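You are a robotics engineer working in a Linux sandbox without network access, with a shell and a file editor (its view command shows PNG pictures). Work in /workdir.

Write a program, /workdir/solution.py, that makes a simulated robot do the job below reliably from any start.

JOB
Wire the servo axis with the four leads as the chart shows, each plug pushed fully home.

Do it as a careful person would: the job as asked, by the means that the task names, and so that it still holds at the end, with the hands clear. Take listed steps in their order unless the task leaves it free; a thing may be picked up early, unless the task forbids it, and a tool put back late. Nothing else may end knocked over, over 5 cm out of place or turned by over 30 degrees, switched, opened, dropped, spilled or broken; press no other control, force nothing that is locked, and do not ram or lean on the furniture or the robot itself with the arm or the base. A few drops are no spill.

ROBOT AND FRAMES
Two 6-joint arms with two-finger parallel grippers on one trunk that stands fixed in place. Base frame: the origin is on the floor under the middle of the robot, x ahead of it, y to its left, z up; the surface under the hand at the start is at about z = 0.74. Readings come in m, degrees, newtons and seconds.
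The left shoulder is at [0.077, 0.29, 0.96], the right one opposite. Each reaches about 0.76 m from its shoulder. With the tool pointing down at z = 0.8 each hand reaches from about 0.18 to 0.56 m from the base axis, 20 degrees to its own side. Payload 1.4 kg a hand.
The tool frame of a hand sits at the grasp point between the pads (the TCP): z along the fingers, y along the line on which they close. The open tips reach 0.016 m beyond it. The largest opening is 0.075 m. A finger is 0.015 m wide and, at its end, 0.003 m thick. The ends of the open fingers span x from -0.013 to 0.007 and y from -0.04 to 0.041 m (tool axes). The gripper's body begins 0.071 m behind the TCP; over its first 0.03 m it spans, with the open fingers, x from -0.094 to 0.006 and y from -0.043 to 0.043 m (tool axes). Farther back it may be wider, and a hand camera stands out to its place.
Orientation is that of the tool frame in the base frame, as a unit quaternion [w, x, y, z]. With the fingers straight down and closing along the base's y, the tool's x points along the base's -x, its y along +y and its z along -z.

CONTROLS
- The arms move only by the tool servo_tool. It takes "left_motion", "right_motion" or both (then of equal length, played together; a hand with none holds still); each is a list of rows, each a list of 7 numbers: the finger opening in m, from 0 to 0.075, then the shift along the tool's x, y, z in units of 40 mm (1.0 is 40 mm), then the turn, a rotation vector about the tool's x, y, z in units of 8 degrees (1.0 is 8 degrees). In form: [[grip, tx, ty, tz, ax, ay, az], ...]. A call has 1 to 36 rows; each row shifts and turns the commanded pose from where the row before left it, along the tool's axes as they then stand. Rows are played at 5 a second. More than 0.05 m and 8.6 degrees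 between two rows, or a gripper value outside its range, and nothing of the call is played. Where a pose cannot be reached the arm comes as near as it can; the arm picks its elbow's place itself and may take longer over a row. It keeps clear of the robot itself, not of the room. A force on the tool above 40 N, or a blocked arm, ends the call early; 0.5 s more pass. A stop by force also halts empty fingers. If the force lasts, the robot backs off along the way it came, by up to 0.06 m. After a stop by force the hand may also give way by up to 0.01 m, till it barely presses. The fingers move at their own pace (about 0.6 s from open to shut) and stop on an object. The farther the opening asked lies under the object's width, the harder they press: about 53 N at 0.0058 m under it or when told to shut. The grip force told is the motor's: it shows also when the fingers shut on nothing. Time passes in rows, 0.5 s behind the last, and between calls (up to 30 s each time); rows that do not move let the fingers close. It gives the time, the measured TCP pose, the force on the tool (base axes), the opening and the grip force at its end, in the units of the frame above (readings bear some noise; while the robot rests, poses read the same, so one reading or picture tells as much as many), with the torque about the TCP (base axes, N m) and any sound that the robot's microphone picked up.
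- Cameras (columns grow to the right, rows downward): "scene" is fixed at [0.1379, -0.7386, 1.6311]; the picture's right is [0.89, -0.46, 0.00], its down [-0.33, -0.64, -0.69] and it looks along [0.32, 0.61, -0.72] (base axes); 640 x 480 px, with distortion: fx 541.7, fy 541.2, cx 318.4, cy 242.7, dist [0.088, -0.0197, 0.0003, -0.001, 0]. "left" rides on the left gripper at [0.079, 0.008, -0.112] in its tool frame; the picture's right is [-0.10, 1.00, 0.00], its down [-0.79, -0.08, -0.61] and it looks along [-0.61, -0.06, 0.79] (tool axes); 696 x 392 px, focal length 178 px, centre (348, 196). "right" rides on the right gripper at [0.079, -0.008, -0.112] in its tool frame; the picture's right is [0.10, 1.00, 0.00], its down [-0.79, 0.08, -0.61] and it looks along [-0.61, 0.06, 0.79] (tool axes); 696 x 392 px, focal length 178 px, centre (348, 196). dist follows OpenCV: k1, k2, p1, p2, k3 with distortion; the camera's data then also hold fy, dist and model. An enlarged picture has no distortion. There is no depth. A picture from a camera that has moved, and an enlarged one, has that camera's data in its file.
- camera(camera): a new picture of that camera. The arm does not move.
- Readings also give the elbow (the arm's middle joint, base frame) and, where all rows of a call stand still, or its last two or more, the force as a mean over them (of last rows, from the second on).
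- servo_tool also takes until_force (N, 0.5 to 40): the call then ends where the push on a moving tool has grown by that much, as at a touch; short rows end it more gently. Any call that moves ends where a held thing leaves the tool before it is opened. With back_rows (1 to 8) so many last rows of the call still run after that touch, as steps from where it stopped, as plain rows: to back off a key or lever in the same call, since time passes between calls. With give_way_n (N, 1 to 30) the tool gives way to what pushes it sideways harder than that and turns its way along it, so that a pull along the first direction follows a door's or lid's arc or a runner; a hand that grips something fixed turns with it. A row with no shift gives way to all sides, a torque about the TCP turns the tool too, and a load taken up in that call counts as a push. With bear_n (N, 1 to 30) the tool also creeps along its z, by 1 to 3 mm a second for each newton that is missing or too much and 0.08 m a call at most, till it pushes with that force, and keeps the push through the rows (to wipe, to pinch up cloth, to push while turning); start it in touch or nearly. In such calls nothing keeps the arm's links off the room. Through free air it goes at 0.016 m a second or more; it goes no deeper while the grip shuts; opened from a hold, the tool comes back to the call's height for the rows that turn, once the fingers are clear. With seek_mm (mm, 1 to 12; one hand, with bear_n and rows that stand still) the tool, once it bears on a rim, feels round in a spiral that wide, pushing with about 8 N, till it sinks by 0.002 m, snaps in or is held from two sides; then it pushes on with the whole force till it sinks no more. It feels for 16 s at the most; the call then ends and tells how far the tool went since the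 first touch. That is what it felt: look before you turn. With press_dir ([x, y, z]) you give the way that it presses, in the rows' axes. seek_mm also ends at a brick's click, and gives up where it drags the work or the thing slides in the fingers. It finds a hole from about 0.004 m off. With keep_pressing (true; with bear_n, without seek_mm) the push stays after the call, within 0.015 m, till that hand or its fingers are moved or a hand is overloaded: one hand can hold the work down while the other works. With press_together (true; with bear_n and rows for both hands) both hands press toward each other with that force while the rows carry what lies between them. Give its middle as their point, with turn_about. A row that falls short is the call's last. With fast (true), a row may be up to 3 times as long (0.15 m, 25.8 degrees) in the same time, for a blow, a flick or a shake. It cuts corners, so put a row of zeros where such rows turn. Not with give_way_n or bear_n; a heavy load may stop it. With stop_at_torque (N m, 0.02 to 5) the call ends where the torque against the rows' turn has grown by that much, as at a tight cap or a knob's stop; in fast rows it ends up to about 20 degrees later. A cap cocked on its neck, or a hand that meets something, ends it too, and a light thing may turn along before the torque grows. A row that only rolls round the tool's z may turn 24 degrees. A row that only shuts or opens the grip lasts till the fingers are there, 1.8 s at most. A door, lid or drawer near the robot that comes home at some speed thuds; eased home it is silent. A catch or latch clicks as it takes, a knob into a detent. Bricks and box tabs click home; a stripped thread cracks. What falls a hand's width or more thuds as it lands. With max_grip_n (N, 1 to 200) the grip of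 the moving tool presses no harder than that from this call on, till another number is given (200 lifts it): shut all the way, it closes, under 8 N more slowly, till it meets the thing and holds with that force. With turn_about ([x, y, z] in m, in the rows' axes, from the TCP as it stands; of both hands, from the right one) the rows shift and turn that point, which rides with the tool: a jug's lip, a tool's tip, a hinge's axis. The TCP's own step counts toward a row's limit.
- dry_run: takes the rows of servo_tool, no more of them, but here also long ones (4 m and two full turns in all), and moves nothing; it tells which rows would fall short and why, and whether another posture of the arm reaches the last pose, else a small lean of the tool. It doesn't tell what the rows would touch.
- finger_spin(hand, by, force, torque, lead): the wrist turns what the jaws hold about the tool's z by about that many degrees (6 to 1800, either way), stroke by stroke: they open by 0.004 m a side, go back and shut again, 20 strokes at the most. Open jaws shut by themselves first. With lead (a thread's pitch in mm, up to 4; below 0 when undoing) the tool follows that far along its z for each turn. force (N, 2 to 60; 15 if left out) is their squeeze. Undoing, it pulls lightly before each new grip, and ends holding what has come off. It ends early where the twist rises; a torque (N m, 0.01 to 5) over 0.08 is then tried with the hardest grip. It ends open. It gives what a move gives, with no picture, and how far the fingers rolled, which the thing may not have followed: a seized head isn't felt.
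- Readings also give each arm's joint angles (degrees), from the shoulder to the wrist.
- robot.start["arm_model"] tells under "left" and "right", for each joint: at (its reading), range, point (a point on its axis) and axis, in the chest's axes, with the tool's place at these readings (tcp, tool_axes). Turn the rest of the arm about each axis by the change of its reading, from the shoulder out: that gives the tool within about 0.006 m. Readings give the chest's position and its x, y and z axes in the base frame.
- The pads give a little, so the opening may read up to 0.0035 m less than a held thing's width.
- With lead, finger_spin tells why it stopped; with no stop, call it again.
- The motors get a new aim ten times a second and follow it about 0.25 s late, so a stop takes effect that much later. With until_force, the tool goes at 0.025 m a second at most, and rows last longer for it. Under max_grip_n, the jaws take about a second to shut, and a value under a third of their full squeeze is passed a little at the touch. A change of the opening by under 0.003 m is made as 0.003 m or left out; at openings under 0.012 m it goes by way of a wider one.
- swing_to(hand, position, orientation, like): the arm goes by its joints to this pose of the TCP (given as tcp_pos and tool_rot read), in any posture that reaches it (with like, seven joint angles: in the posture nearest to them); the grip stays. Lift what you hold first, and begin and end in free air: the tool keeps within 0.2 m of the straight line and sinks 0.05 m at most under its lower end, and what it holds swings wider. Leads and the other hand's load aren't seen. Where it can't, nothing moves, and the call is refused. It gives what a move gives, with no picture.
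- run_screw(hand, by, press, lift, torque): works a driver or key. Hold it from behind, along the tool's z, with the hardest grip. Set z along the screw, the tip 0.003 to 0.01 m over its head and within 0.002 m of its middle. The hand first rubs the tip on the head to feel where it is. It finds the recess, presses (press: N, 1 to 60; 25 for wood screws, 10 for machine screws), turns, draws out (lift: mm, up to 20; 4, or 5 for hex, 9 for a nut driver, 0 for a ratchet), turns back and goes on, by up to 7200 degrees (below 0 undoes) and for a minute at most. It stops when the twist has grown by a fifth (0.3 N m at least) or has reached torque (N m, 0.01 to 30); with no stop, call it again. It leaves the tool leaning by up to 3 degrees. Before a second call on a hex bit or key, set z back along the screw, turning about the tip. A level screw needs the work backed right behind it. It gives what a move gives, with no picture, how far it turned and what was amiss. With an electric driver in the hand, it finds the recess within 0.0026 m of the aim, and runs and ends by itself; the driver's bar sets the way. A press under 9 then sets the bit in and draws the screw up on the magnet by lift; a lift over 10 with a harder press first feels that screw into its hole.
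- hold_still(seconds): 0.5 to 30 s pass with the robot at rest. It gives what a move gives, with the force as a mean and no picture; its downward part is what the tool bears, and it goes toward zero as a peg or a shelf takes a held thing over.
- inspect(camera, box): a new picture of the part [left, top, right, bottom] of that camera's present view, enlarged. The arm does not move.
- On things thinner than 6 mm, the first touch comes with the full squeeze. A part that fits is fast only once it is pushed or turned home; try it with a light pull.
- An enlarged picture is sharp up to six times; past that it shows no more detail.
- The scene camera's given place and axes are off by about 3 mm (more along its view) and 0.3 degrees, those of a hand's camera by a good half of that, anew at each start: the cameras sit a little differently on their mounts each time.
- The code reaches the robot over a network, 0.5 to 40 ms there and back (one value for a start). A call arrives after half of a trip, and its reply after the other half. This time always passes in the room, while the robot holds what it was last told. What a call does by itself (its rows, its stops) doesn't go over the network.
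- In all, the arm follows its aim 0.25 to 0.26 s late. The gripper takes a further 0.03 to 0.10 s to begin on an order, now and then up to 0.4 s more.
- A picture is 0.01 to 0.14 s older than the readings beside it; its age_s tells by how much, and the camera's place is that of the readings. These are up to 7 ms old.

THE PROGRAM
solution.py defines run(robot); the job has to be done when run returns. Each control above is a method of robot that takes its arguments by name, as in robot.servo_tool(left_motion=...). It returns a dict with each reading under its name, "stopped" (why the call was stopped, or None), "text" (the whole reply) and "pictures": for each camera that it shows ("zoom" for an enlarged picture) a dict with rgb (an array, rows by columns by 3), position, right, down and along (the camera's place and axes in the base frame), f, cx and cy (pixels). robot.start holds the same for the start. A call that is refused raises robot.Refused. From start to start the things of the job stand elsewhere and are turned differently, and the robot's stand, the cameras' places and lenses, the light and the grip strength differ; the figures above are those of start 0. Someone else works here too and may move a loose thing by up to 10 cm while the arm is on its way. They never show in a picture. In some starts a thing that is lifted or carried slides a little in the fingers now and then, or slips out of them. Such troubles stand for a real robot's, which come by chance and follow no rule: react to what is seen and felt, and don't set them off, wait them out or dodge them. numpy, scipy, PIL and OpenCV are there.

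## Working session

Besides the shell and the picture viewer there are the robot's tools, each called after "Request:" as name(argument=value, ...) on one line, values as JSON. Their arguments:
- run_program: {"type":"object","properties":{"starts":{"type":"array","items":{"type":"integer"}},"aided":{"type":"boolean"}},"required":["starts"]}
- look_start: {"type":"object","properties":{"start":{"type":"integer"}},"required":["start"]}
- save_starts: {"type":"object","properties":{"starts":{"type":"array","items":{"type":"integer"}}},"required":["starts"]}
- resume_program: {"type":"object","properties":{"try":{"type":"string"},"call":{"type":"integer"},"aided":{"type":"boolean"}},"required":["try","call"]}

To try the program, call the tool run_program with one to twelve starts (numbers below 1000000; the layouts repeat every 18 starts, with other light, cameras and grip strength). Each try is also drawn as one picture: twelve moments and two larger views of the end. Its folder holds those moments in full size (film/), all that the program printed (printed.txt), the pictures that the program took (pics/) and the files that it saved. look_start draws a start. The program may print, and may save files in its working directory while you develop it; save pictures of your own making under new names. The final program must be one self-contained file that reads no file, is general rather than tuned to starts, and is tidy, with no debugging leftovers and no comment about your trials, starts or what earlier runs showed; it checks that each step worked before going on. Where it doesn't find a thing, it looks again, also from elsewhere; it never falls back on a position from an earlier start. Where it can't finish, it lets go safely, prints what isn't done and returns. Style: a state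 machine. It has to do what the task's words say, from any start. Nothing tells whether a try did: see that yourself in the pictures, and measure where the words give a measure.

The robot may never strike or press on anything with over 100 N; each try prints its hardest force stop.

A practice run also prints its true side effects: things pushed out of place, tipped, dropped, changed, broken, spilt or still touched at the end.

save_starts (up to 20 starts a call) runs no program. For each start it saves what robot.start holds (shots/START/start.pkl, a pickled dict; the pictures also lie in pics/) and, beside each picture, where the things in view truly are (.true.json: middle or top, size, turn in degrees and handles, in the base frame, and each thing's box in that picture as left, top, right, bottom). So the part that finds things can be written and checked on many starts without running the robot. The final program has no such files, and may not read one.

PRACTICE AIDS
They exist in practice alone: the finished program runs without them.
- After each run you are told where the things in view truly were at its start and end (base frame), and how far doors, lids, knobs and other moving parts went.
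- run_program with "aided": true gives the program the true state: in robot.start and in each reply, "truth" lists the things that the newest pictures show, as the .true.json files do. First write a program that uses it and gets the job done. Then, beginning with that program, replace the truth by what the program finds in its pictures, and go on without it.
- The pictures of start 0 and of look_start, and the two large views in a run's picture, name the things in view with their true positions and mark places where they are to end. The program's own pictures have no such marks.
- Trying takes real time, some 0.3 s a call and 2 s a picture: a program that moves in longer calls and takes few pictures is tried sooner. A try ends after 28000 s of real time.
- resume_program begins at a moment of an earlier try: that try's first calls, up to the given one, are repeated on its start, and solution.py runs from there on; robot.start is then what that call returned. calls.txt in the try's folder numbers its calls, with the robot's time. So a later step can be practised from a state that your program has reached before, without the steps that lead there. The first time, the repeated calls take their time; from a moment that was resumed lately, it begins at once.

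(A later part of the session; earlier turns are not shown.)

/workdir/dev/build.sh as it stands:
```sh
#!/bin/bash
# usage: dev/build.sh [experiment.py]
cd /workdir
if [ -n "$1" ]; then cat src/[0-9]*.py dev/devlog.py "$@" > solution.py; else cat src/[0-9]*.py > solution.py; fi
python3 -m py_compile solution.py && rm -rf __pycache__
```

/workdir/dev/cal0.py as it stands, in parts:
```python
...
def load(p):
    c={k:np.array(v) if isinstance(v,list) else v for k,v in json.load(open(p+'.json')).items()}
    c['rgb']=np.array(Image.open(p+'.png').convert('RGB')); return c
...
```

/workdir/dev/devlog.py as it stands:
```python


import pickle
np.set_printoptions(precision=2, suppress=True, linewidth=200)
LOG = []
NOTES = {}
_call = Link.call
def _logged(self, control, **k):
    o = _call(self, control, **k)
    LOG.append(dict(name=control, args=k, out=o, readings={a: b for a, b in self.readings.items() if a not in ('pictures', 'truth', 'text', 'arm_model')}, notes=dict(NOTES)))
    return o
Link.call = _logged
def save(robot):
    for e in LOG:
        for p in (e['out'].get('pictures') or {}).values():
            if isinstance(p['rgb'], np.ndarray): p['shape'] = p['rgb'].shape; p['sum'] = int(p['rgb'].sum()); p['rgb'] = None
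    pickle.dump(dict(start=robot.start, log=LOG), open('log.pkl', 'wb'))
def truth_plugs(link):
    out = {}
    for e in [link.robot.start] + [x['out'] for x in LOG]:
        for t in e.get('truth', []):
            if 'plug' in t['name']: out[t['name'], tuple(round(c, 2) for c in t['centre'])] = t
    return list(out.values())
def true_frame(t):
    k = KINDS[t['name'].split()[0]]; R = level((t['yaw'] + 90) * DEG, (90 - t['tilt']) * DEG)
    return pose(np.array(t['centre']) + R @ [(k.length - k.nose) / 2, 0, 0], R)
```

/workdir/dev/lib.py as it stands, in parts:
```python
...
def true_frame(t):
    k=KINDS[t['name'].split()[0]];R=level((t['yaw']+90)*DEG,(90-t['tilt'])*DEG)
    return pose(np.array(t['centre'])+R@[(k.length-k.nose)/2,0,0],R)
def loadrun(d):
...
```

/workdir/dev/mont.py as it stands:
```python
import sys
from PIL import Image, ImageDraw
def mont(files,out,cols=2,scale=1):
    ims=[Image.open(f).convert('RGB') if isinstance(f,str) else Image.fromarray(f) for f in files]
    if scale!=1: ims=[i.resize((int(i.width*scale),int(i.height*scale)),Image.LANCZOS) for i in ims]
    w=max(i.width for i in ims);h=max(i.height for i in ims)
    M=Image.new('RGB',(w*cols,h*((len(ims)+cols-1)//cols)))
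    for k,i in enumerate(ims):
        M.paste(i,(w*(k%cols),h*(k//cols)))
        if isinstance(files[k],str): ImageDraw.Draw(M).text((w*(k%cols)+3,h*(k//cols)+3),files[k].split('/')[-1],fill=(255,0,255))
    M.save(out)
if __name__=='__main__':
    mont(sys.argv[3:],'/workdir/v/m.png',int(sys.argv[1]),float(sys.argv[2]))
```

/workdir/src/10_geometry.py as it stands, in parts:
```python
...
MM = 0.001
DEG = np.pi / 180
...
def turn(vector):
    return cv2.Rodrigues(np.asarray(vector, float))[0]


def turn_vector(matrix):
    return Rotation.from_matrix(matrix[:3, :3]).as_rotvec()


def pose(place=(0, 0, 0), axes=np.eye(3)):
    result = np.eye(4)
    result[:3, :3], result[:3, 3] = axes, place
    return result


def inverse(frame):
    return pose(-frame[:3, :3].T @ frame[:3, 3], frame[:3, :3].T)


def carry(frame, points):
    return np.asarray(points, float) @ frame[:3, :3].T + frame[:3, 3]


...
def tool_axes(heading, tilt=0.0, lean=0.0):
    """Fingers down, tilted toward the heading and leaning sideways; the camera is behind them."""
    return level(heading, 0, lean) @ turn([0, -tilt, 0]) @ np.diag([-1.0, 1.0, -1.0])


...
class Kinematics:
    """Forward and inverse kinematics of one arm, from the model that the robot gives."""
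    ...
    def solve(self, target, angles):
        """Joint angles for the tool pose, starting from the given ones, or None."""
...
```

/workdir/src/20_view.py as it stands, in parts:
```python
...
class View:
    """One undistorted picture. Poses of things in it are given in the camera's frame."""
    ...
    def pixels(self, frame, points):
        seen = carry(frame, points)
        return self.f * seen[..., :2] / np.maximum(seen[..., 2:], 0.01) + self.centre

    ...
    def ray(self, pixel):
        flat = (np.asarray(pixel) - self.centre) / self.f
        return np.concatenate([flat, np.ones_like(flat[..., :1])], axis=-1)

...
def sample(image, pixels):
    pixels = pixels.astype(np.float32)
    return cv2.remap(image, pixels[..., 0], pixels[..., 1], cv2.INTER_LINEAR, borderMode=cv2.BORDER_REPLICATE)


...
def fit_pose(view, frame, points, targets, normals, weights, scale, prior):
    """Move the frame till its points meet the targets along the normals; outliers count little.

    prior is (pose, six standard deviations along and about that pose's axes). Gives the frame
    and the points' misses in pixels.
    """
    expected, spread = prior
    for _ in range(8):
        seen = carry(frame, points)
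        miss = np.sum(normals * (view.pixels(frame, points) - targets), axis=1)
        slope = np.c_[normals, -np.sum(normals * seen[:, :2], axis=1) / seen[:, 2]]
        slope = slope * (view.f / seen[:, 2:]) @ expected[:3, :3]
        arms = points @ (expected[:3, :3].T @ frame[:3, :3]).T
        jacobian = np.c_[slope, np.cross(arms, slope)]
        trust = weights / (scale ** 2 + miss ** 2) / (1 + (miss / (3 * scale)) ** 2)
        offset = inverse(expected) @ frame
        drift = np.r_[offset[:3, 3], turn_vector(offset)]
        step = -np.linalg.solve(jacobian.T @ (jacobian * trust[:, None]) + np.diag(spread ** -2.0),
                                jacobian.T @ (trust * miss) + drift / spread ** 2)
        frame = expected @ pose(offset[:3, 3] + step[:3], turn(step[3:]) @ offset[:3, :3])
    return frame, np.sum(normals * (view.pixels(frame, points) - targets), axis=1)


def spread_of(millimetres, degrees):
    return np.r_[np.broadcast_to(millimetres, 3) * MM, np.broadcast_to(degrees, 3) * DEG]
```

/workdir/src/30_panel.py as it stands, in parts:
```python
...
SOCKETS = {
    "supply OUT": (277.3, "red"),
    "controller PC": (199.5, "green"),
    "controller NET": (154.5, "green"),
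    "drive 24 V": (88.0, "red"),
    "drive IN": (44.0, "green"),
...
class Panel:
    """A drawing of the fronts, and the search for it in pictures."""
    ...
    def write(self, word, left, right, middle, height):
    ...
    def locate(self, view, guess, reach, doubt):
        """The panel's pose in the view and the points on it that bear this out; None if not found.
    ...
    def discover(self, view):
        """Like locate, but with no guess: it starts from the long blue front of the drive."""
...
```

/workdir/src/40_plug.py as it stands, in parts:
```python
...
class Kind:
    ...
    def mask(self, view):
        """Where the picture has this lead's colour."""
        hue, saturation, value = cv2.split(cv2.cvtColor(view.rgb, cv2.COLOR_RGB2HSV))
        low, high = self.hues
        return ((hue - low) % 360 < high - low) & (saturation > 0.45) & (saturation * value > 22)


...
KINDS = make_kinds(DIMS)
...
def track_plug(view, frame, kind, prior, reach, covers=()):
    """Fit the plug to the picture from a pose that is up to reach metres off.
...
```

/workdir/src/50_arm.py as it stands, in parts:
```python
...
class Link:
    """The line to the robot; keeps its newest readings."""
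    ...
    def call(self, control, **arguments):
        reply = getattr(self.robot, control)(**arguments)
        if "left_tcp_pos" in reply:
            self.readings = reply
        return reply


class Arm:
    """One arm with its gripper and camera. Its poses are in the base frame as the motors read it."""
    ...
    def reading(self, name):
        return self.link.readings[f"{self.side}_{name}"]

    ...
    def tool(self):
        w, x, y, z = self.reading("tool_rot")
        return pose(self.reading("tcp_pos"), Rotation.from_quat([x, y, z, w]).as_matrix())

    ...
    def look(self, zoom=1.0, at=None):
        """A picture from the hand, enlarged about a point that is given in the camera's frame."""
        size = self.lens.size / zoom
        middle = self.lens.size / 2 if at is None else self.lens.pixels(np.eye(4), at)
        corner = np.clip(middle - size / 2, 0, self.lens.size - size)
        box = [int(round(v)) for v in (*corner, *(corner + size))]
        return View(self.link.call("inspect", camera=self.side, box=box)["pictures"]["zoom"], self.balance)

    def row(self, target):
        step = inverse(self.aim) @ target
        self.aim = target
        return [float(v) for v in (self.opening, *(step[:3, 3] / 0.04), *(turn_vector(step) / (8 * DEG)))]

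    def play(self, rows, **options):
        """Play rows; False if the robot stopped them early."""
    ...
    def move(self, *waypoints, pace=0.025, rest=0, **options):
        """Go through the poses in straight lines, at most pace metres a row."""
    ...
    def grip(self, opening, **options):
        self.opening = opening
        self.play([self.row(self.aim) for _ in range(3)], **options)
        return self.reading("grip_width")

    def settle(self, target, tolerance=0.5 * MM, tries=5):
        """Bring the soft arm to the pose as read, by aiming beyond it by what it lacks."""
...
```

View /workdir/v/m.png

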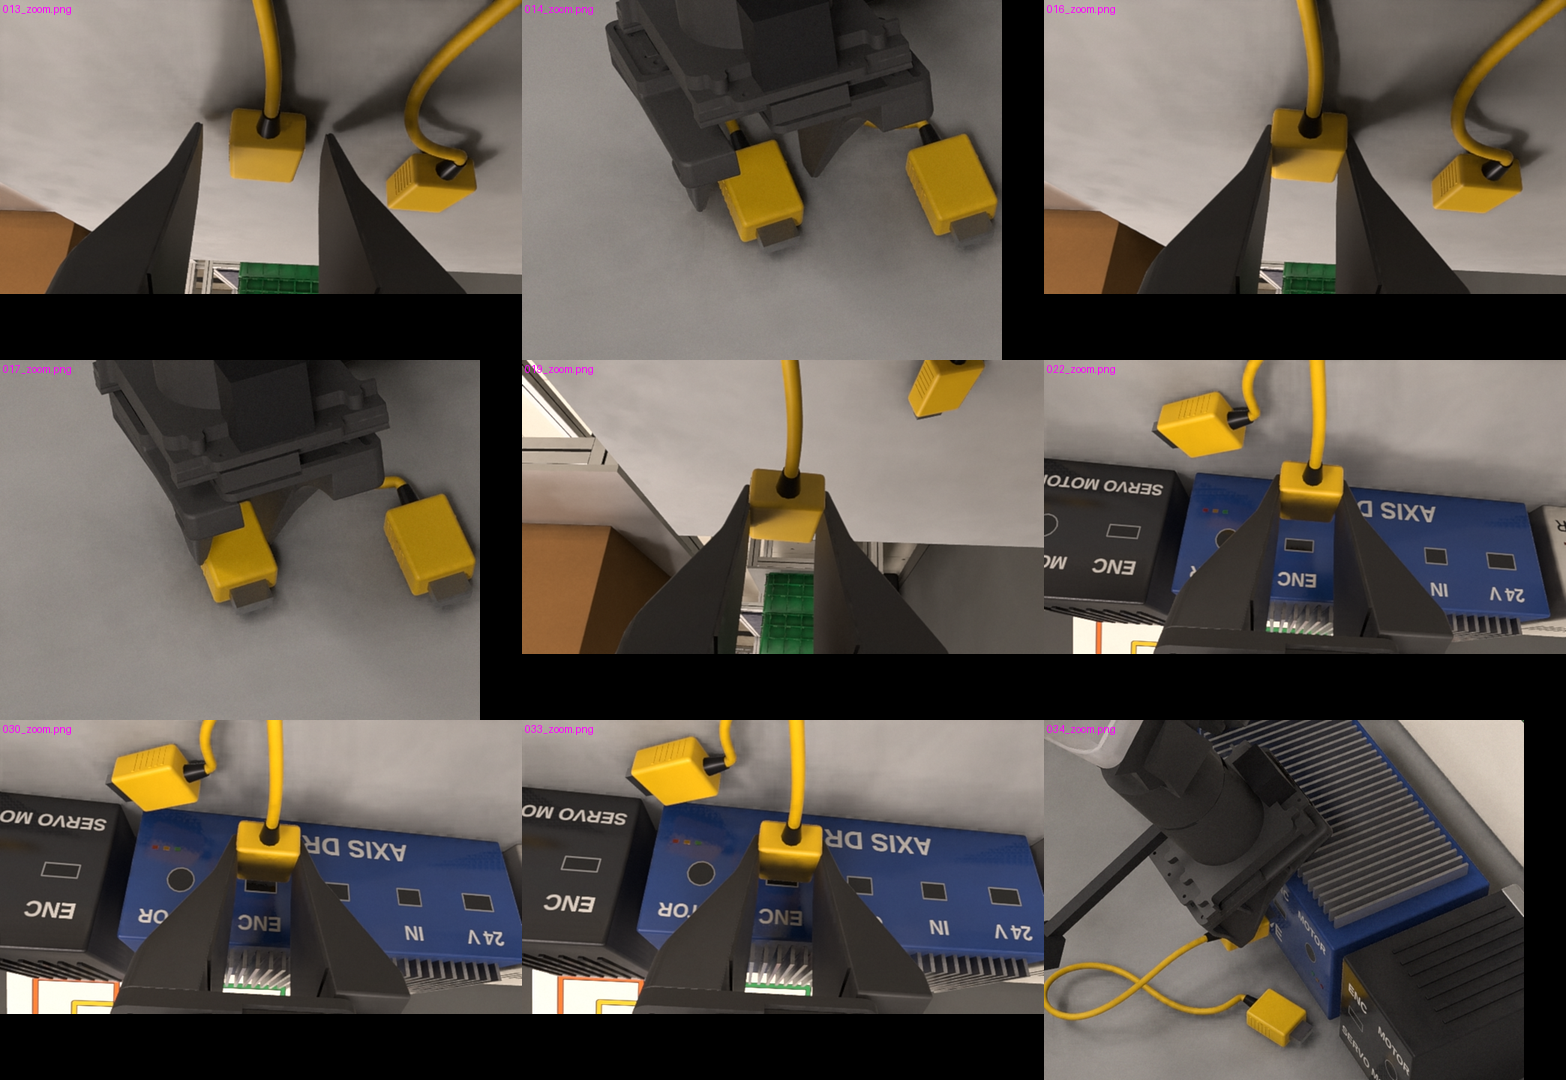

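```bash
cd /workdir && python3 - <<'E'
import re
p='src/20_view.py';s=open(p).read()
old=s[s.index("    expected, spread = prior\n"):s.index("    return frame, np.sum(normals * (view.pixels(frame, points) - targets), axis=1)")]
new='''    expected, spread = pose(prior[0][:3, 3], turn(turn_vector(prior[0]))), prior[1]
    offset = inverse(expected) @ frame
    drift = np.r_[offset[:3, 3], turn_vector(offset)]
    for _ in range(8):
        seen = carry(frame, points)
        miss = np.sum(normals * (view.pixels(frame, points) - targets), axis=1)
        slope = np.c_[normals, -np.sum(normals * seen[:, :2], axis=1) / seen[:, 2]]
        slope = slope * (view.f / seen[:, 2:]) @ expected[:3, :3]
        jacobian = np.c_[slope, np.cross(points @ turn(drift[3:]).T, slope)]
        trust = weights / (scale ** 2 + miss ** 2) / (1 + (miss / (3 * scale)) ** 2)
        drift -= np.linalg.solve(jacobian.T @ (jacobian * trust[:, None]) + np.diag(spread ** -2.0),
                                 jacobian.T @ (trust * miss) + drift / spread ** 2)
        frame = expected @ pose(drift[:3], turn(drift[3:]))
'''
open(p,'w').write(s.replace(old,new))
E
cat >> dev/lib.py <<'E'
def tool_of(r,side):
    w,x,y,z=r[side+'_tool_rot']; return pose(r[side+'_tcp_pos'],Rotation.from_quat([x,y,z,w]).as_matrix())
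def show(T): return f"{T[:3,3]*1000} {turn_vector(T)/DEG}"
E
python3 - <<'E'
exec(open('/workdir/dev/lib.py').read())
s,log=loadrun('/workdir/runs/008_start0')
aim=tool_of(s,'right')
for i,e in enumerate(log):
    if 'right_motion' in e['args']:
        for r in e['args']['right_motion']: aim=aim@pose(np.array(r[1:4])*.04,turn(np.array(r[4:])*8*DEG))
        T=tool_of(e['readings'],'right')
        print(i,e['readings']['time'],'aim',aim[:3,3]*1000,'tool-aim',(T[:3,3]-aim[:3,3])*1000,turn_vector(T[:3,:3]@aim[:3,:3].T)/DEG,e['readings']['right_wrist_force'],e['readings']['right_joint angles'])
print(log[-3]['readings'])
E
```

```text
1 4.0 aim [330. -80. 930.] tool-aim [-0.1  1.1  1.1] [ 0.3   0.29 -0.3 ] [0.9, 0.7, -0.3] [48.0, -5.7, 0.0, 129.0, 18.7, 115.7, 29.5]
3 8.7 aim [ 402.42 -335.69  920.  ] tool-aim [-2.42  1.89  1.7 ] [-0.27 -0.1   0.38] [-0.2, -0.1, -0.1] [1.9, 19.2, 0.0, 95.6, 71.1, 119.7, 102.2]
4 10.4 aim [ 402.42 -335.69  819.  ] tool-aim [-0.32 -1.51  2.6 ] [-0.21 -0.31 -0.07] [0.5, 0.1, 0.6] [1.3, 27.4, 0.0, 108.2, 50.1, 119.6, 102.0]
6 11.7 aim [ 399.93 -337.49  781.72] tool-aim [-1.03  0.59 -0.12] [0.26 0.25 0.11] [-1.0, -1.0, 0.6] [1.5, 35.5, 0.0, 106.6, 48.6, 119.9, 103.9]
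8 13.1 aim [ 400.09 -337.19  757.82] tool-aim [1.41 0.69 0.98] [-0.08 -0.07 -0.11] [-3.8, -0.3, 0.6] [1.3, 38.1, 0.0, 108.1, 43.0, 119.3, 103.6]
9 14.0 aim [ 398.67 -337.89  756.84] tool-aim [1.33 0.09 0.56] [-0.16 -0.19 -0.37] [0.2, 0.4, -1.2] [1.1, 38.1, 0.0, 108.6, 42.5, 119.3, 103.4]
12 15.5 aim [ 398.67 -337.89  756.84] tool-aim [0.53 0.29 0.86] [-0.14  0.01 -0.25] [0.0, -0.2, 0.8] [1.1, 38.1, 0.0, 108.6, 42.7, 119.3, 103.4]
15 17.1 aim [ 398.67 -337.89  856.84] tool-aim [-0.87  0.39 -2.74] [ 0.23  0.35 -0.11] [0.8, -0.2, -0.9] [1.0, 26.3, 0.0, 101.8, 61.4, 119.1, 103.0]
17 21.5 aim [ 411.1  -123.65  787.17] tool-aim [-2.2  -0.75  1.23] [-0.16  0.14 -0.19] [-0.4, -0.9, -0.2] [29.1, 27.1, 0.0, 119.6, 8.4, 102.2, 25.9]
19 23.1 aim [ 432.42 -125.32  793.17] tool-aim [-1.22 -0.08  0.33] [-0.18 -0.01 -0.41] [-1.4, -0.7, 0.9] [26.7, 29.0, 0.0, 115.0, 9.8, 99.7, 22.9]
20 24.0 aim [ 433.64 -125.23  792.84] tool-aim [-0.84  1.03  1.06] [ 0.06 -0.03 -0.13] [-0.3, 0.9, -0.5] [26.5, 29.3, 0.0, 114.6, 9.8, 98.9, 22.3]
21 24.9 aim [ 433.26 -126.35  792.11] tool-aim [0.24 0.85 1.09] [0.21 0.07 0.01] [-1.8, -0.4, 0.9] [26.3, 29.3, 0.0, 114.6, 9.8, 98.9, 22.2]
22 25.9 aim [ 432.18 -126.17  792.08] tool-aim [0.22 0.07 0.42] [-0.03  0.41 -0.18] [-1.0, -0.9, 0.4] [26.5, 29.4, 0.0, 114.5, 10.2, 99.3, 22.6]
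23 26.8 aim [ 432.19 -125.38  792.75] tool-aim [ 0.31 -0.32 -0.95] [-0.05  0.29 -0.32] [0.1, 0.4, 0.5] [26.5, 29.4, 0.0, 115.0, 9.4, 99.3, 22.6]
24 27.8 aim [ 432.1  -125.    794.12] tool-aim [-0.3  -0.6  -1.92] [-0.17  0.49 -0.  ] [0.5, 0.3, -0.1] [26.5, 29.4, 0.0, 114.8, 9.8, 99.1, 22.2]
26 28.9 aim [ 435.42 -123.23  794.28] tool-aim [ 0.88 -0.07  0.02] [ 0.34 -0.04  0.2 ] [1.9, 0.7, -1.8] [26.5, 30.0, 0.0, 113.1, 11.1, 99.2, 22.7]
27 29.8 aim [ 434.54 -123.15  794.26] tool-aim [ 0.66 -0.35  0.34] [ 0.32  0.25 -0.03] [-0.1, -0.6, 0.2] [26.7, 30.0, 0.0, 112.8, 11.8, 99.6, 23.1]
{'stopped': None, 'time': 29.8, 'left_tcp_pos': [0.2968, 0.3618, 1.0003], 'left_tool_rot': [0.002, -0.343, 0.939, 0.0], 'left_wrist_force': [-1.6, -0.7, -0.2], 'left_wrist_torque': [0.01, 0.01, 0.01], 'left_grip_width': 0.075, 'left_finger_force': 0.1, 'left_joint angles': [-18.5, 2.7, 0.0, 97.1, 79.9, 90.0, 21.6], 'left_elbow': [0.091, 0.31, 1.224], 'right_tcp_pos': [0.4352, -0.1235, 0.7946], 'right_tool_rot': [0.232, -0.011, 0.972, 0.018], 'right_wrist_force': [-0.1, -0.6, 0.2], 'right_wrist_torque': [-0.02, 0.04, 0.0], 'right_grip_width': 0.0251, 'right_finger_force': 53.2, 'right_joint angles': [26.7, 30.0, 0.0, 112.8, 11.8, 99.6, 23.1], 'right_elbow': [0.1961, -0.2321, 1.1889], "right joints allow a turn about the tool's z of": [90.0, -150.0], 'chest position': [0.0002, 0.0, 0.96], 'chest axes': [[1.0, 0.0, 0.0], [0.0, 1.0, 0.0], [0.0, 0.0, 1.0]]}
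```

```bash
cd /workdir && cat > dev/e7.py <<'E'


def scene_zoom(link, point, half=40):
    p = link.robot.start['pictures']['scene']; v = View(p)
    u = v.pixels(inverse(v.camera), np.array(point))
    link.call('inspect', camera='scene', box=[int(u[0]-half*4/3), int(u[1]-half), int(u[0]+half*4/3), int(u[1]+half)])
def show(T): return f"{T[:3,3]*1000} {turn_vector(T)/DEG}"
def blob_start(v, k, T):
    size = int(0.009 * v.f / T[2, 3])
    m = cv2.morphologyEx(k.mask(v).astype(np.uint8), cv2.MORPH_OPEN, np.ones((size, size)))
    n, lab, st, cen = cv2.connectedComponentsWithStats(m)
    c = carry(T, [-k.length / 2, 0, 0]); u = v.pixels(np.eye(4), c)
    i = 1 + np.argmin(np.hypot(*(cen[1:] - u).T))
    T = T.copy(); T[:3, 3] += v.ray(cen[i]) * c[2] - c
    return T
def brief(a):
    r=a.link.readings
    extra=[l for l in r['text'].split('\n') if not l.startswith(('left_','right_','chest','time','right joints','left joints'))]
    return f"t={r['time']} tool {a.tool[:3,3]*1000} aim {a.aim[:3,3]*1000} F {a.force} mean {r.get(a.side+'_mean force')} w {a.reading('grip_width')} stop={r['stopped']} {extra}"
def run(robot):
    link=Link(robot);L,R=[Arm(link,s) for s in('left','right')]; panel=Panel()
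    try:
        L.move(pose([.30,.36,1.0],tool_axes(40*DEG)),pace=.04)
        a=R; a.opening=.045
        a.move(pose([.33,a.sign*.08,.93],tool_axes(-a.sign*10*DEG,45*DEG)),rest=1,pace=.04)
        v=a.look(1.8,[0,-.4,1]); P=v.camera@panel.discover(v)[0]; print('panel',show(P))
        t=min((t for t in truth_plugs(link) if t['name']=='yellow plug'),key=lambda t:t['centre'][0])
        k=KINDS['yellow'];F=true_frame(t)
        G=pose([-.022,0,.012],tool_axes(0,30*DEG))
        U=F@G;U[2,3]=.92
        a.move(U)
        for h in (.06,.025):
            a.move(pose([0,0,h])@F@G,rest=1)
            T=inverse(a.tool@a.mount)@F
            v=a.look(3,carry(T,[-.015,0,0]))
            T=blob_start(v,k,T)
            for r in (6,3): T,s=track_plug(v,T,k,(T,spread_of(10,6)),r*MM)
            F=v.camera@T;print('plug',s,show(F))
        a.move(F@G,pace=.008,rest=1);print('settle',a.settle(F@G,1.5*MM),a.force)
        T=inverse(a.tool@a.mount)@F
        print('grip',a.grip(0.0))
        a.move(pose([0,0,.1])@a.aim,rest=1)
        v=a.look(6,carry(T,[-.015,0,0]))
        T,s=track_plug(v,T,k,(T,spread_of(3,6)),3*MM);print('in hand',s,show(inverse(a.mount@T)))
        G=inverse(a.mount@T)
        S=P@pose([0,SOCKETS['drive ENC'][0]*MM,0])
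        def measure(reach=3):
            nonlocal T,G,P,S
            v=a.look(6,carry(T,[-.015,0,0]))
            T,s=track_plug(v,T,k,(T,spread_of(3,6)),2*MM);G=inverse(a.mount@T)
            v=a.look(2.5,carry(T,[0,0,0]))
            f=panel.locate(v,inverse(v.camera)@P,reach,4)
            P=v.camera@f[0];S=P@pose([0,SOCKETS['drive ENC'][0]*MM,0])
            print(round(s,2),len(f[1]),'plug in socket',show(inverse(S)@v.camera@T),'G',show(G))
        a.move(pose([0,0,.05])@S@pose([-.07,0,0])@G,S@pose([-.04,0,0])@G,rest=1)
        measure(15)
        a.move(S@pose([-.014,0,0])@G,pace=.008,rest=1);measure()
        a.settle(S@pose([-.014,0,0])@G,.7*MM);measure();print(brief(a))
        a.move(a.aim@inverse(G)@pose([.02,0,0])@G,pace=.002,until_force=8);print(brief(a));measure()
        d=[float(c) for c in G[0,:3]]
        a.play([a.row(a.aim) for _ in range(8)],bear_n=15,press_dir=d);print(brief(a));measure()
        a.play([a.row(a.aim) for _ in range(8)],bear_n=30,press_dir=d);print(brief(a));measure()
        a.play([a.row(a.aim) for _ in range(3)]);print(brief(a))
        a.aim=a.tool
        a.move(a.aim@inverse(G)@pose([-.006,0,0])@G,pace=.002,until_force=5);print(brief(a));measure()
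        scene_zoom(link,S[:3,3],60)
    finally: save(robot)
E
dev/build.sh dev/e7.py
```

```text
(no output)
```

Request:
run_program(starts=[0], aided=true)

```text
start 0: the program ran to its end; ended at 39 s after 41 calls; force stops 0; side effects: rig yellow lead a is still touched; picture: runs/009_start0/film.png
truly, at the start (base frame, m): red power lead middle [0.58, 0.233, 0.754]; green network lead middle [0.396, 0.279, 0.743]; green plug middle [0.375, 0.391, 0.747], turned -13.0 degrees; green plug middle [0.463, 0.371, 0.747], turned -13.0 degrees; yellow encoder lead middle [0.437, -0.272, 0.744]; yellow plug middle [0.4, -0.351, 0.747], turned 171.0 degrees; yellow plug middle [0.468, -0.384, 0.747], turned 171.0 degrees; orange motor lead middle [0.659, -0.407, 0.745]; orange plug middle [0.601, -0.471, 0.75], turned 143.0 degrees; orange plug middle [0.673, -0.525, 0.75], turned 143.0 degrees
truly, at the end (base frame, m): red power lead middle [0.58, 0.233, 0.754]; green network lead middle [0.396, 0.279, 0.743]; green plug middle [0.375, 0.391, 0.747], turned -13.0 degrees; green plug middle [0.463, 0.371, 0.747], turned -13.0 degrees; yellow encoder lead middle [0.359, -0.12, 0.768]; yellow plug middle [0.443, -0.124, 0.771], turned -87.0 degrees; yellow plug middle [0.444, -0.175, 0.747], turned -148.0 degrees; orange motor lead middle [0.659, -0.407, 0.745]; orange plug middle [0.601, -0.471, 0.75], turned 143.0 degrees; orange plug middle [0.673, -0.525, 0.75], turned 143.0 degrees; wiring chart middle [0.761, -0.155, 0.873], turned -90.0 degrees
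panel [478.71 -79.13 772.53] [0.22 1.88 0.25]
plug 0.9941520467836257 [ 394.84 -363.17  745.53] [  -3.42    1.48 -100.43]
plug 0.9451219512195121 [ 394.63 -362.63  746.09] [  -2.41    1.82 -100.57]
settle True [-0.9 -0.4 -0.1]
grip 0.0251
in hand 0.8896103896103896 [-21.76   0.16  11.38] [ -0.47 149.16   0.21]
0.82 28 plug in socket [-43.75  -0.73  -7.61] [-0.64  0.37 -0.51] G [-22.19  -0.17  11.7 ] [ -1.23 149.17   0.46]
0.88 30 plug in socket [-16.93   0.46   1.29] [0.09 1.33 0.07] G [-19.21   0.42  10.  ] [ -1.03 147.88   0.03]
0.89 29 plug in socket [-15.     0.84   0.48] [-0.03  0.06  0.1 ] G [-19.18   0.45   9.95] [ -1.15 147.79  -0.03]
t=29.0 tool [ 446.4 -123.2  790.8] aim [ 451.52 -126.16  786.23] F [-4.2 -0.6  6.7] mean None w 0.0251 stop=None []
t=31.2 tool [ 443.2 -123.7  791.1] aim [ 443.2 -123.7  791.1] F [0.2 0.6 0.7] mean None w 0.0251 stop=stopped in row 7 (right hand): the force on the tool changed by as much as was asked; the commanded pose now lies on the row's line, as far along as the tool got ["stopped in row 7 (right hand): the force on the tool changed by as much as was asked; the commanded pose now lies on the row's line, as far along as the tool got"]
0.88 30 plug in socket [-17.6    0.3   -0.33] [-0.8   2.27  0.61] G [-19.33   0.4   10.07] [ -0.85 148.02   0.05]
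t=33.5 tool [ 448.4 -126.1  778.1] aim [ 443.2 -123.7  791.1] F [-9.1 -0.8  1.4] mean [-8.24, -1.22, 1.73] w 0.0251 stop=None []
0.82 22 plug in socket [-12.61  -1.71 -17.76] [-2.77  8.01  1.37] G [-21.94  -0.14  11.65] [ -1.46 149.4    0.81]
t=35.8 tool [ 443.7 -127.5  784.1] aim [ 443.2 -123.7  791.1] F [-20.9   0.2  12.5] mean [-20.39, -1.22, 9.7] w 0.0251 stop=None []
0.84 23 plug in socket [-21.74  -3.47 -15.3 ] [-4.6  18.27  1.66] G [-22.04  -0.14  11.74] [ -1.16 149.72   0.56]
t=37.1 tool [ 443.7 -127.4  784.1] aim [ 443.2 -123.7  791.1] F [-20.3   0.1  12.6] mean [-20.59, 0.25, 12.73] w 0.0251 stop=None []
t=38.4 tool [ 435.1 -126.8  784.8] aim [ 435.1 -126.8  784.8] F [-1.2  0.  -0.3] mean None w 0.0251 stop=stopped in row 4 (right hand): the force on the tool changed by as much as was asked; the commanded pose now lies on the row's line, as far along as the tool got ["stopped in row 4 (right hand): the force on the tool changed by as much as was asked; the commanded pose now lies on the row's line, as far along as the tool got"]
0.88 23 plug in socket [-27.03  -2.73 -14.15] [-3.89 20.09  1.41] G [-19.99   0.35  10.38] [ -1.11 148.5    0.36]
```

```bash
cd /workdir && ls runs/009_start0/pics/*.png | tail -22 | xargs -n1 basename | tr '\n' ' '; ls runs/009_start0/film; python3 dev/mont.py 2 1 $(ls runs/009_start0/pics/*zoom.png | tail -n 13 | sed -n '1p;2p;6p;13p')
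```

```text
000_left.png 000_right.png 000_scene.png 003_zoom.png 007_zoom.png 009_zoom.png 016_zoom.png 019_zoom.png 020_zoom.png 022_zoom.png 023_zoom.png 030_zoom.png 031_zoom.png 033_zoom.png 034_zoom.png 037_zoom.png 038_zoom.png 040_zoom.png 041_zoom.png 044_zoom.png 045_zoom.png 046_zoom.png 00_0s.png
01_9s.png
02_9s.png
03_14s.png
04_22s.png
05_22s.png
06_28s.png
07_28s.png
08_34s.png
09_39s.png
10_39s.png
11_39s.png
```

View /workdir/v/m.png

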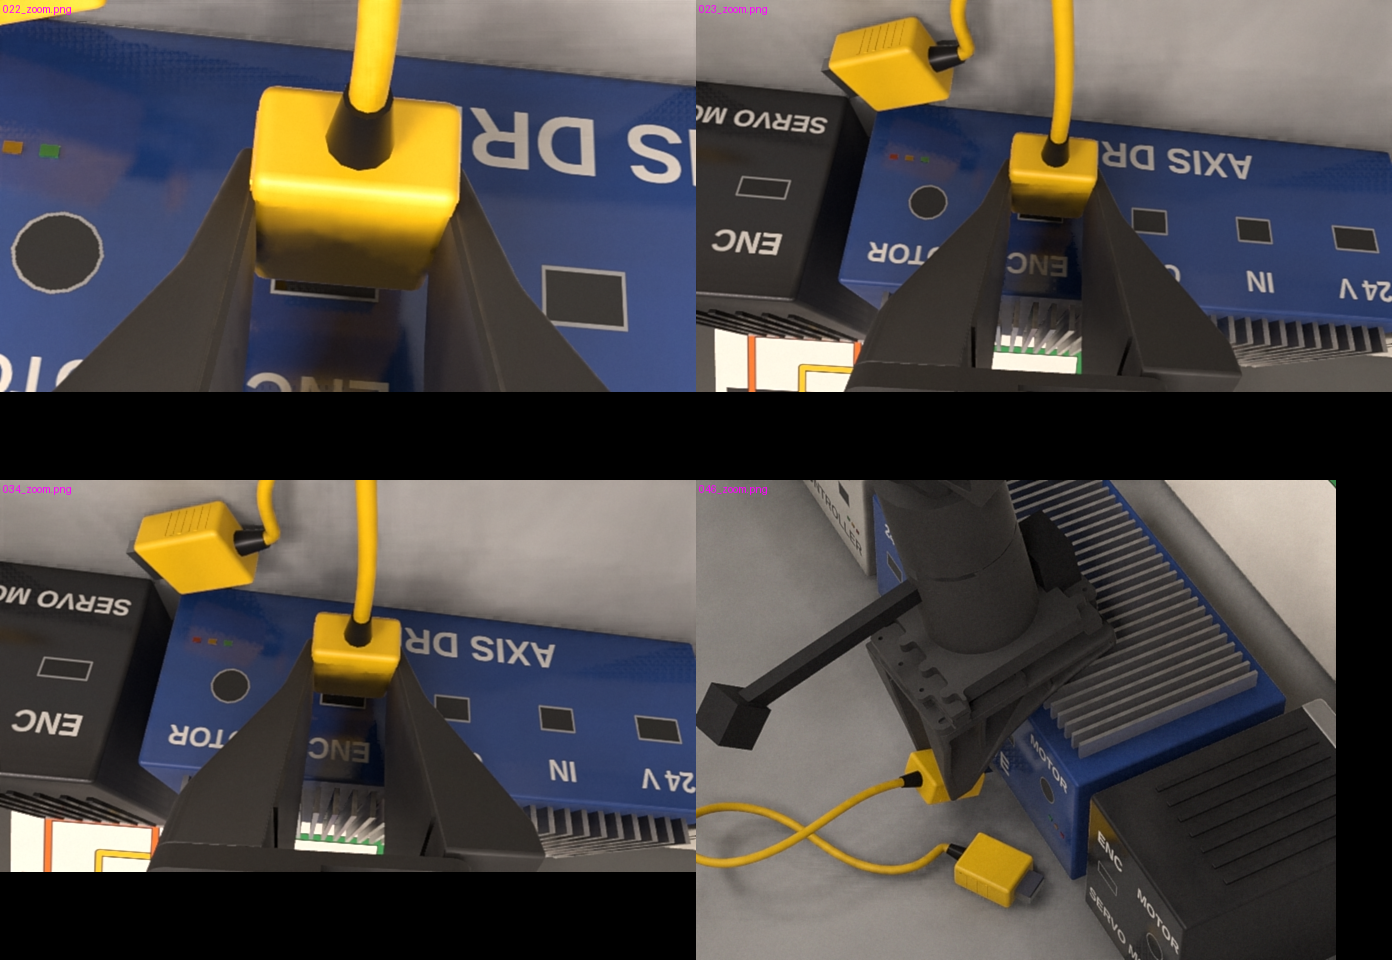

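View /workdir/runs/009_start0/film.png

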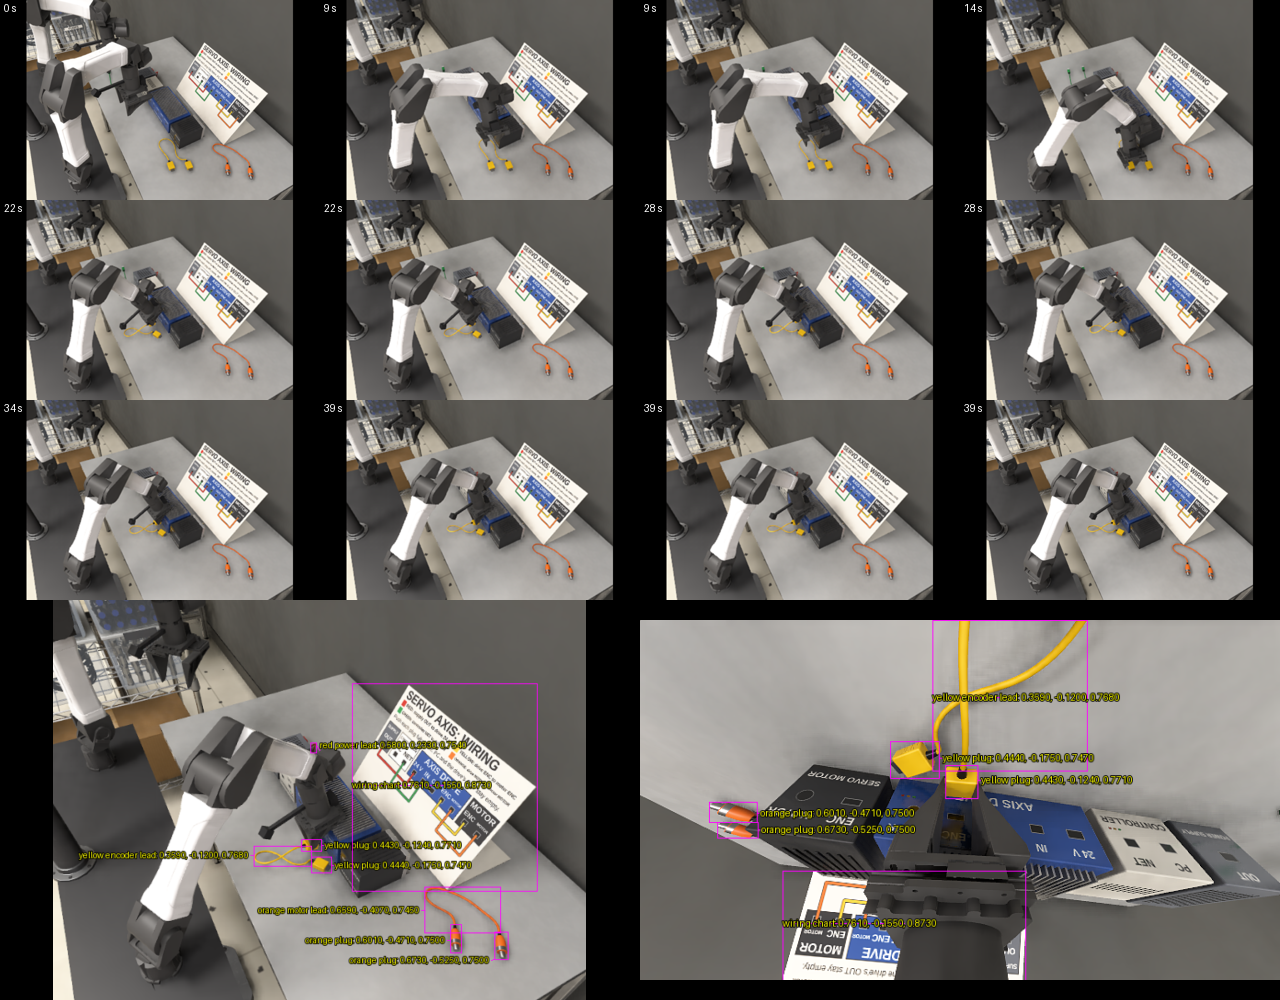

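```bash
cd /workdir && cat > dev/e8.py <<'E'


def run(robot):
    link=Link(robot);L,R=[Arm(link,s) for s in('left','right')]
    try:
        R.opening=.026
        R.move(pose([.33,-.10,.90],tool_axes(0,0)),rest=2)
        L.move(pose([.33,.20,.99],tool_axes(-40*DEG,20*DEG)),pose([.33,.10,.99],tool_axes(-80*DEG,45*DEG)),rest=2)
        c=carry(inverse(L.tool@L.mount)@R.tool,[-.03,0,-.05])
        L.look(1);L.look(3,c)
        R.look(1);R.look(3,carry(inverse(R.mount),[0,0,0]))
        R.grip(0.0);R.look(6,carry(inverse(R.mount),[0,0,0.01]))
        R.grip(0.075);R.look(3,carry(inverse(R.mount),[0,0,0.01]));L.look(3,c)
        R.grip(0.026)
        R.move(pose([.33,-.10,.92],tool_axes(60*DEG,20*DEG)),rest=2)
        c=carry(inverse(L.tool@L.mount)@R.tool,[-.03,0,-.05]);L.look(3,c)
    finally: save(robot)
E
dev/build.sh dev/e8.py; python3 - <<'E'
exec(open('/workdir/dev/lib.py').read())
s=pickle.load(open('/workdir/shots/0/start.pkl','rb'))
k=Kinematics(s['arm_model']['right'],pose(s['chest position']))
print(carry(inverse(k.tool),k.points)*1000); print(k.axes@k.tool[:3,:3]); print(k.low/DEG,k.high/DEG)
E
```

```text
[[ 233.26 -142.84   75.59]
 [ 215.7  -133.72   34.59]
 [ 180.34 -114.56 -226.31]
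 [ -43.88    0.24 -240.36]
 [ -79.12   18.   -166.36]
 [ -43.93   -0.02 -131.06]]
[[ 0.01  0.   -1.  ]
 [ 0.46  0.89  0.  ]
 [ 0.46  0.89  0.  ]
 [ 0.46  0.89  0.  ]
 [ 0.89 -0.46 -0.  ]
 [ 0.   -0.    1.  ]]
[-148.  -88.    2.  -88.    2. -118.] [173. 118. 175.  88. 178. 118.]
```

Request:
run_program(starts=[0], aided=true)

```text
start 0: the program ran to its end; ended at 13 s after 14 calls; force stops 0; side effects: none; picture: runs/010_start0/film.png
truly, at the start (base frame, m): red power lead middle [0.58, 0.233, 0.754]; green network lead middle [0.396, 0.279, 0.743]; green plug middle [0.375, 0.391, 0.747], turned -13.0 degrees; green plug middle [0.463, 0.371, 0.747], turned -13.0 degrees; yellow encoder lead middle [0.437, -0.272, 0.744]; yellow plug middle [0.4, -0.351, 0.747], turned 171.0 degrees; yellow plug middle [0.468, -0.384, 0.747], turned 171.0 degrees; orange motor lead middle [0.659, -0.407, 0.745]; orange plug middle [0.601, -0.471, 0.75], turned 143.0 degrees; orange plug middle [0.673, -0.525, 0.75], turned 143.0 degrees
truly, at the end (base frame, m): red power lead middle [0.58, 0.233, 0.754]; green network lead middle [0.396, 0.279, 0.743]; green plug middle [0.375, 0.391, 0.747], turned -13.0 degrees; green plug middle [0.463, 0.371, 0.747], turned -13.0 degrees; yellow encoder lead middle [0.437, -0.272, 0.744]; yellow plug middle [0.4, -0.351, 0.747], turned 171.0 degrees; yellow plug middle [0.468, -0.384, 0.747], turned 171.0 degrees; orange motor lead middle [0.659, -0.407, 0.745]; orange plug middle [0.601, -0.471, 0.75], turned 143.0 degrees; orange plug middle [0.673, -0.525, 0.75], turned 143.0 degrees; wiring chart middle [0.761, -0.155, 0.873], turned -90.0 degrees
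```

```bash
cd /workdir && python3 dev/mont.py 2 1 $(ls runs/010_start0/pics/*zoom.png | sed -n '2p;4p;5p;6p;7p;8p')
```

```text
(no output)
```

View /workdir/v/m.png

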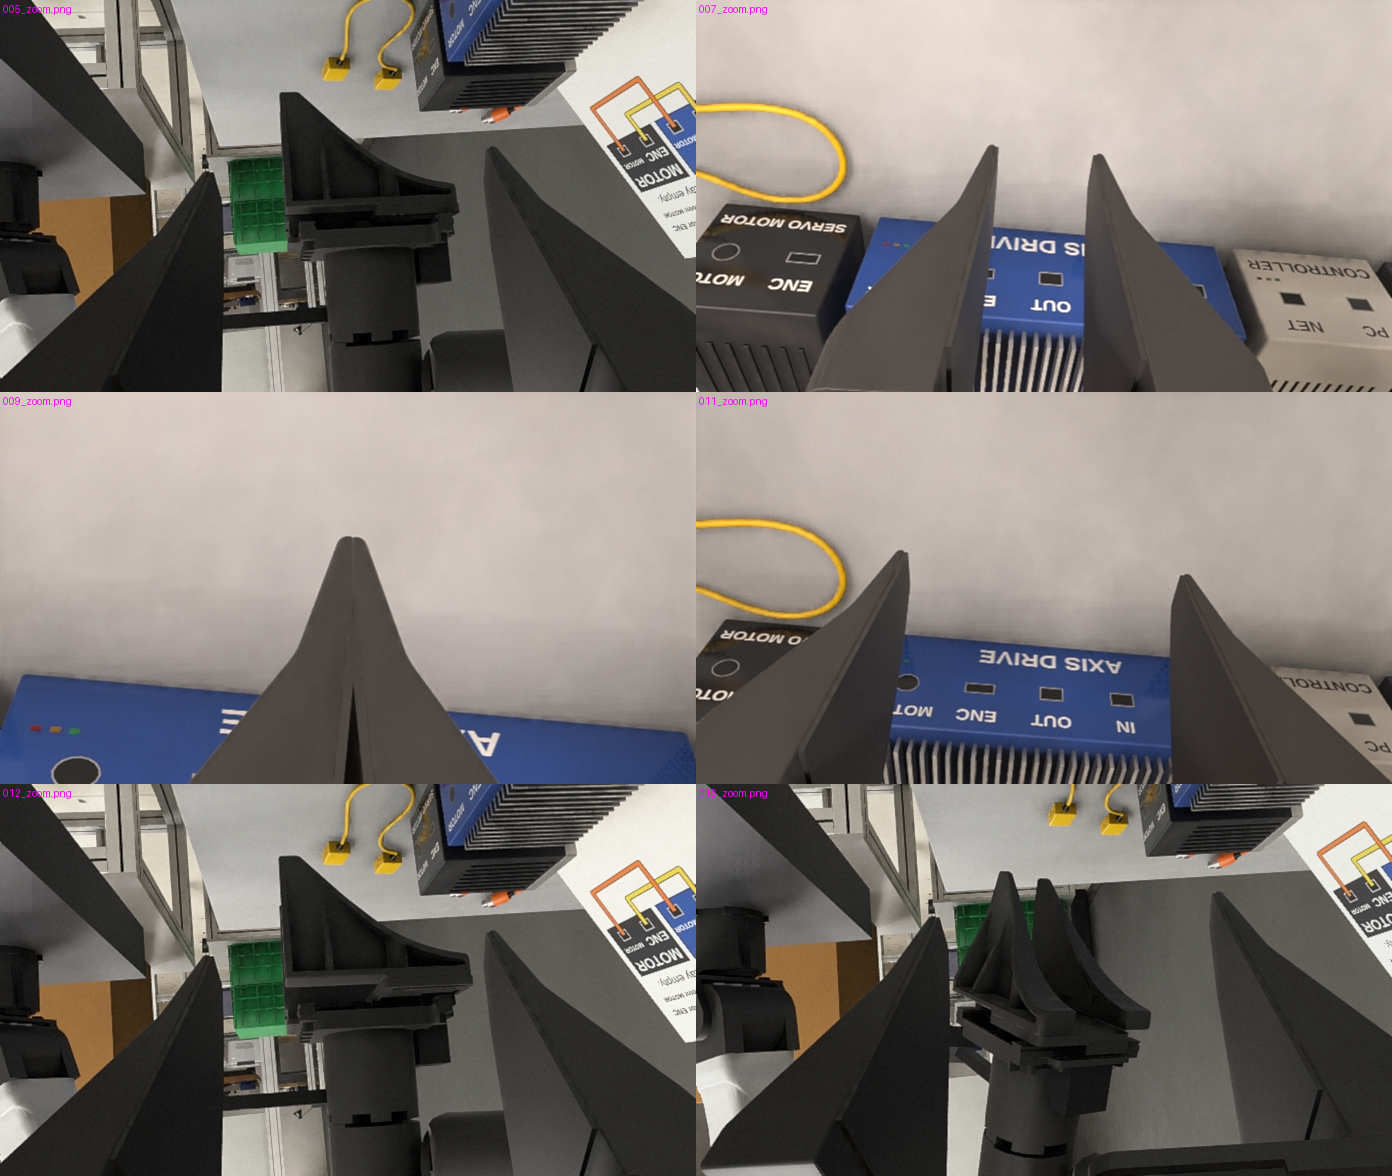

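```bash
cd /workdir && python3 - <<'E'
exec(open('/workdir/dev/lib.py').read())
s,log=loadrun('/workdir/runs/010_start0')
pics=[e for e in log if 'pic' in e]
e=pics[1];v=View(e['pic']);T=tool_of(e['readings'],'right')
Tc=inverse(v.camera)@T
xs,zs=np.meshgrid(np.arange(40,-130,-.2),np.arange(-160,35,.2))
im=sample(v.rgb,v.pixels(Tc,np.stack([xs,0*xs+13,zs],-1)*MM))
im=((im/255)**.5*255).clip(0,255).astype(np.uint8)
for x in range(-120,41,10):
    c=int((40-x)*5);cv2.line(im,(c,0),(c,im.shape[0]),(0,255,255) if x==0 else (0,110,110),1);cv2.putText(im,str(x),(c+2,12),0,.4,(255,255,0))
for z in range(-150,31,10):
    c=int((z+160)*5);cv2.line(im,(0,c),(im.shape[1],c),(0,255,255) if z==0 else (0,110,110),1);cv2.putText(im,str(z),(2,c-2),0,.4,(255,255,0))
Image.fromarray(im).save('v/m.png');print(inverse(Tc)[:3,3])
E
```

```text
[ 0.01  0.34 -0.12]
```

View /workdir/v/m.png

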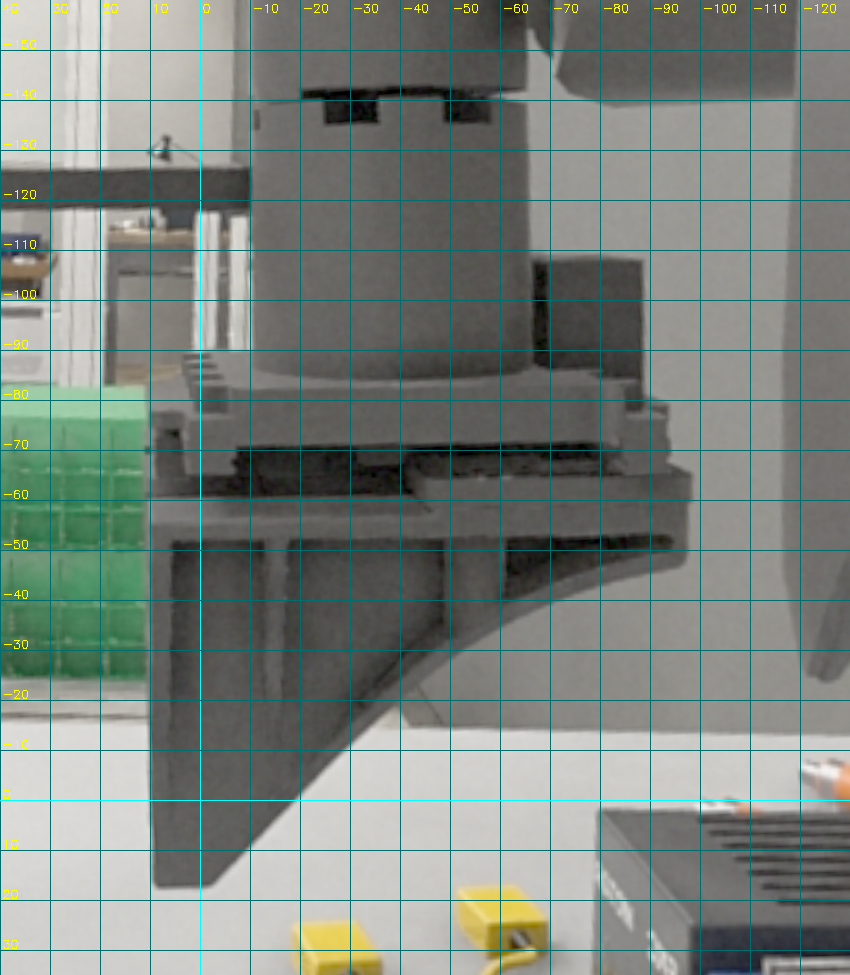

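```bash
cd /workdir && sed -i 's/G=pose(\[-.022,0,.012\],tool_axes(0,30\*DEG))/G=pose([-.031,0,.0105],tool_axes(0,46*DEG))/' dev/e7.py && python3 - <<'E'
p='/workdir/dev/e7.py';s=open(p).read()
s=s.replace("""return f"t={r['time']} tool {a.tool[:3,3]*1000} aim {a.aim[:3,3]*1000} F {a.force} mean {r.get(a.side+'_mean force')} w {a.reading('grip_width')} stop={r['stopped']} {extra}\"""","""return f"t={r['time']} tool {a.tool[:3,3]*1000} aim {a.aim[:3,3]*1000} F {a.force} mean {r.get(a.side+'_mean force')} w {a.reading('grip_width')} {extra}\"""")
open(p,'w').write(s)
E
dev/build.sh dev/e7.py
```

```text
(no output)
```

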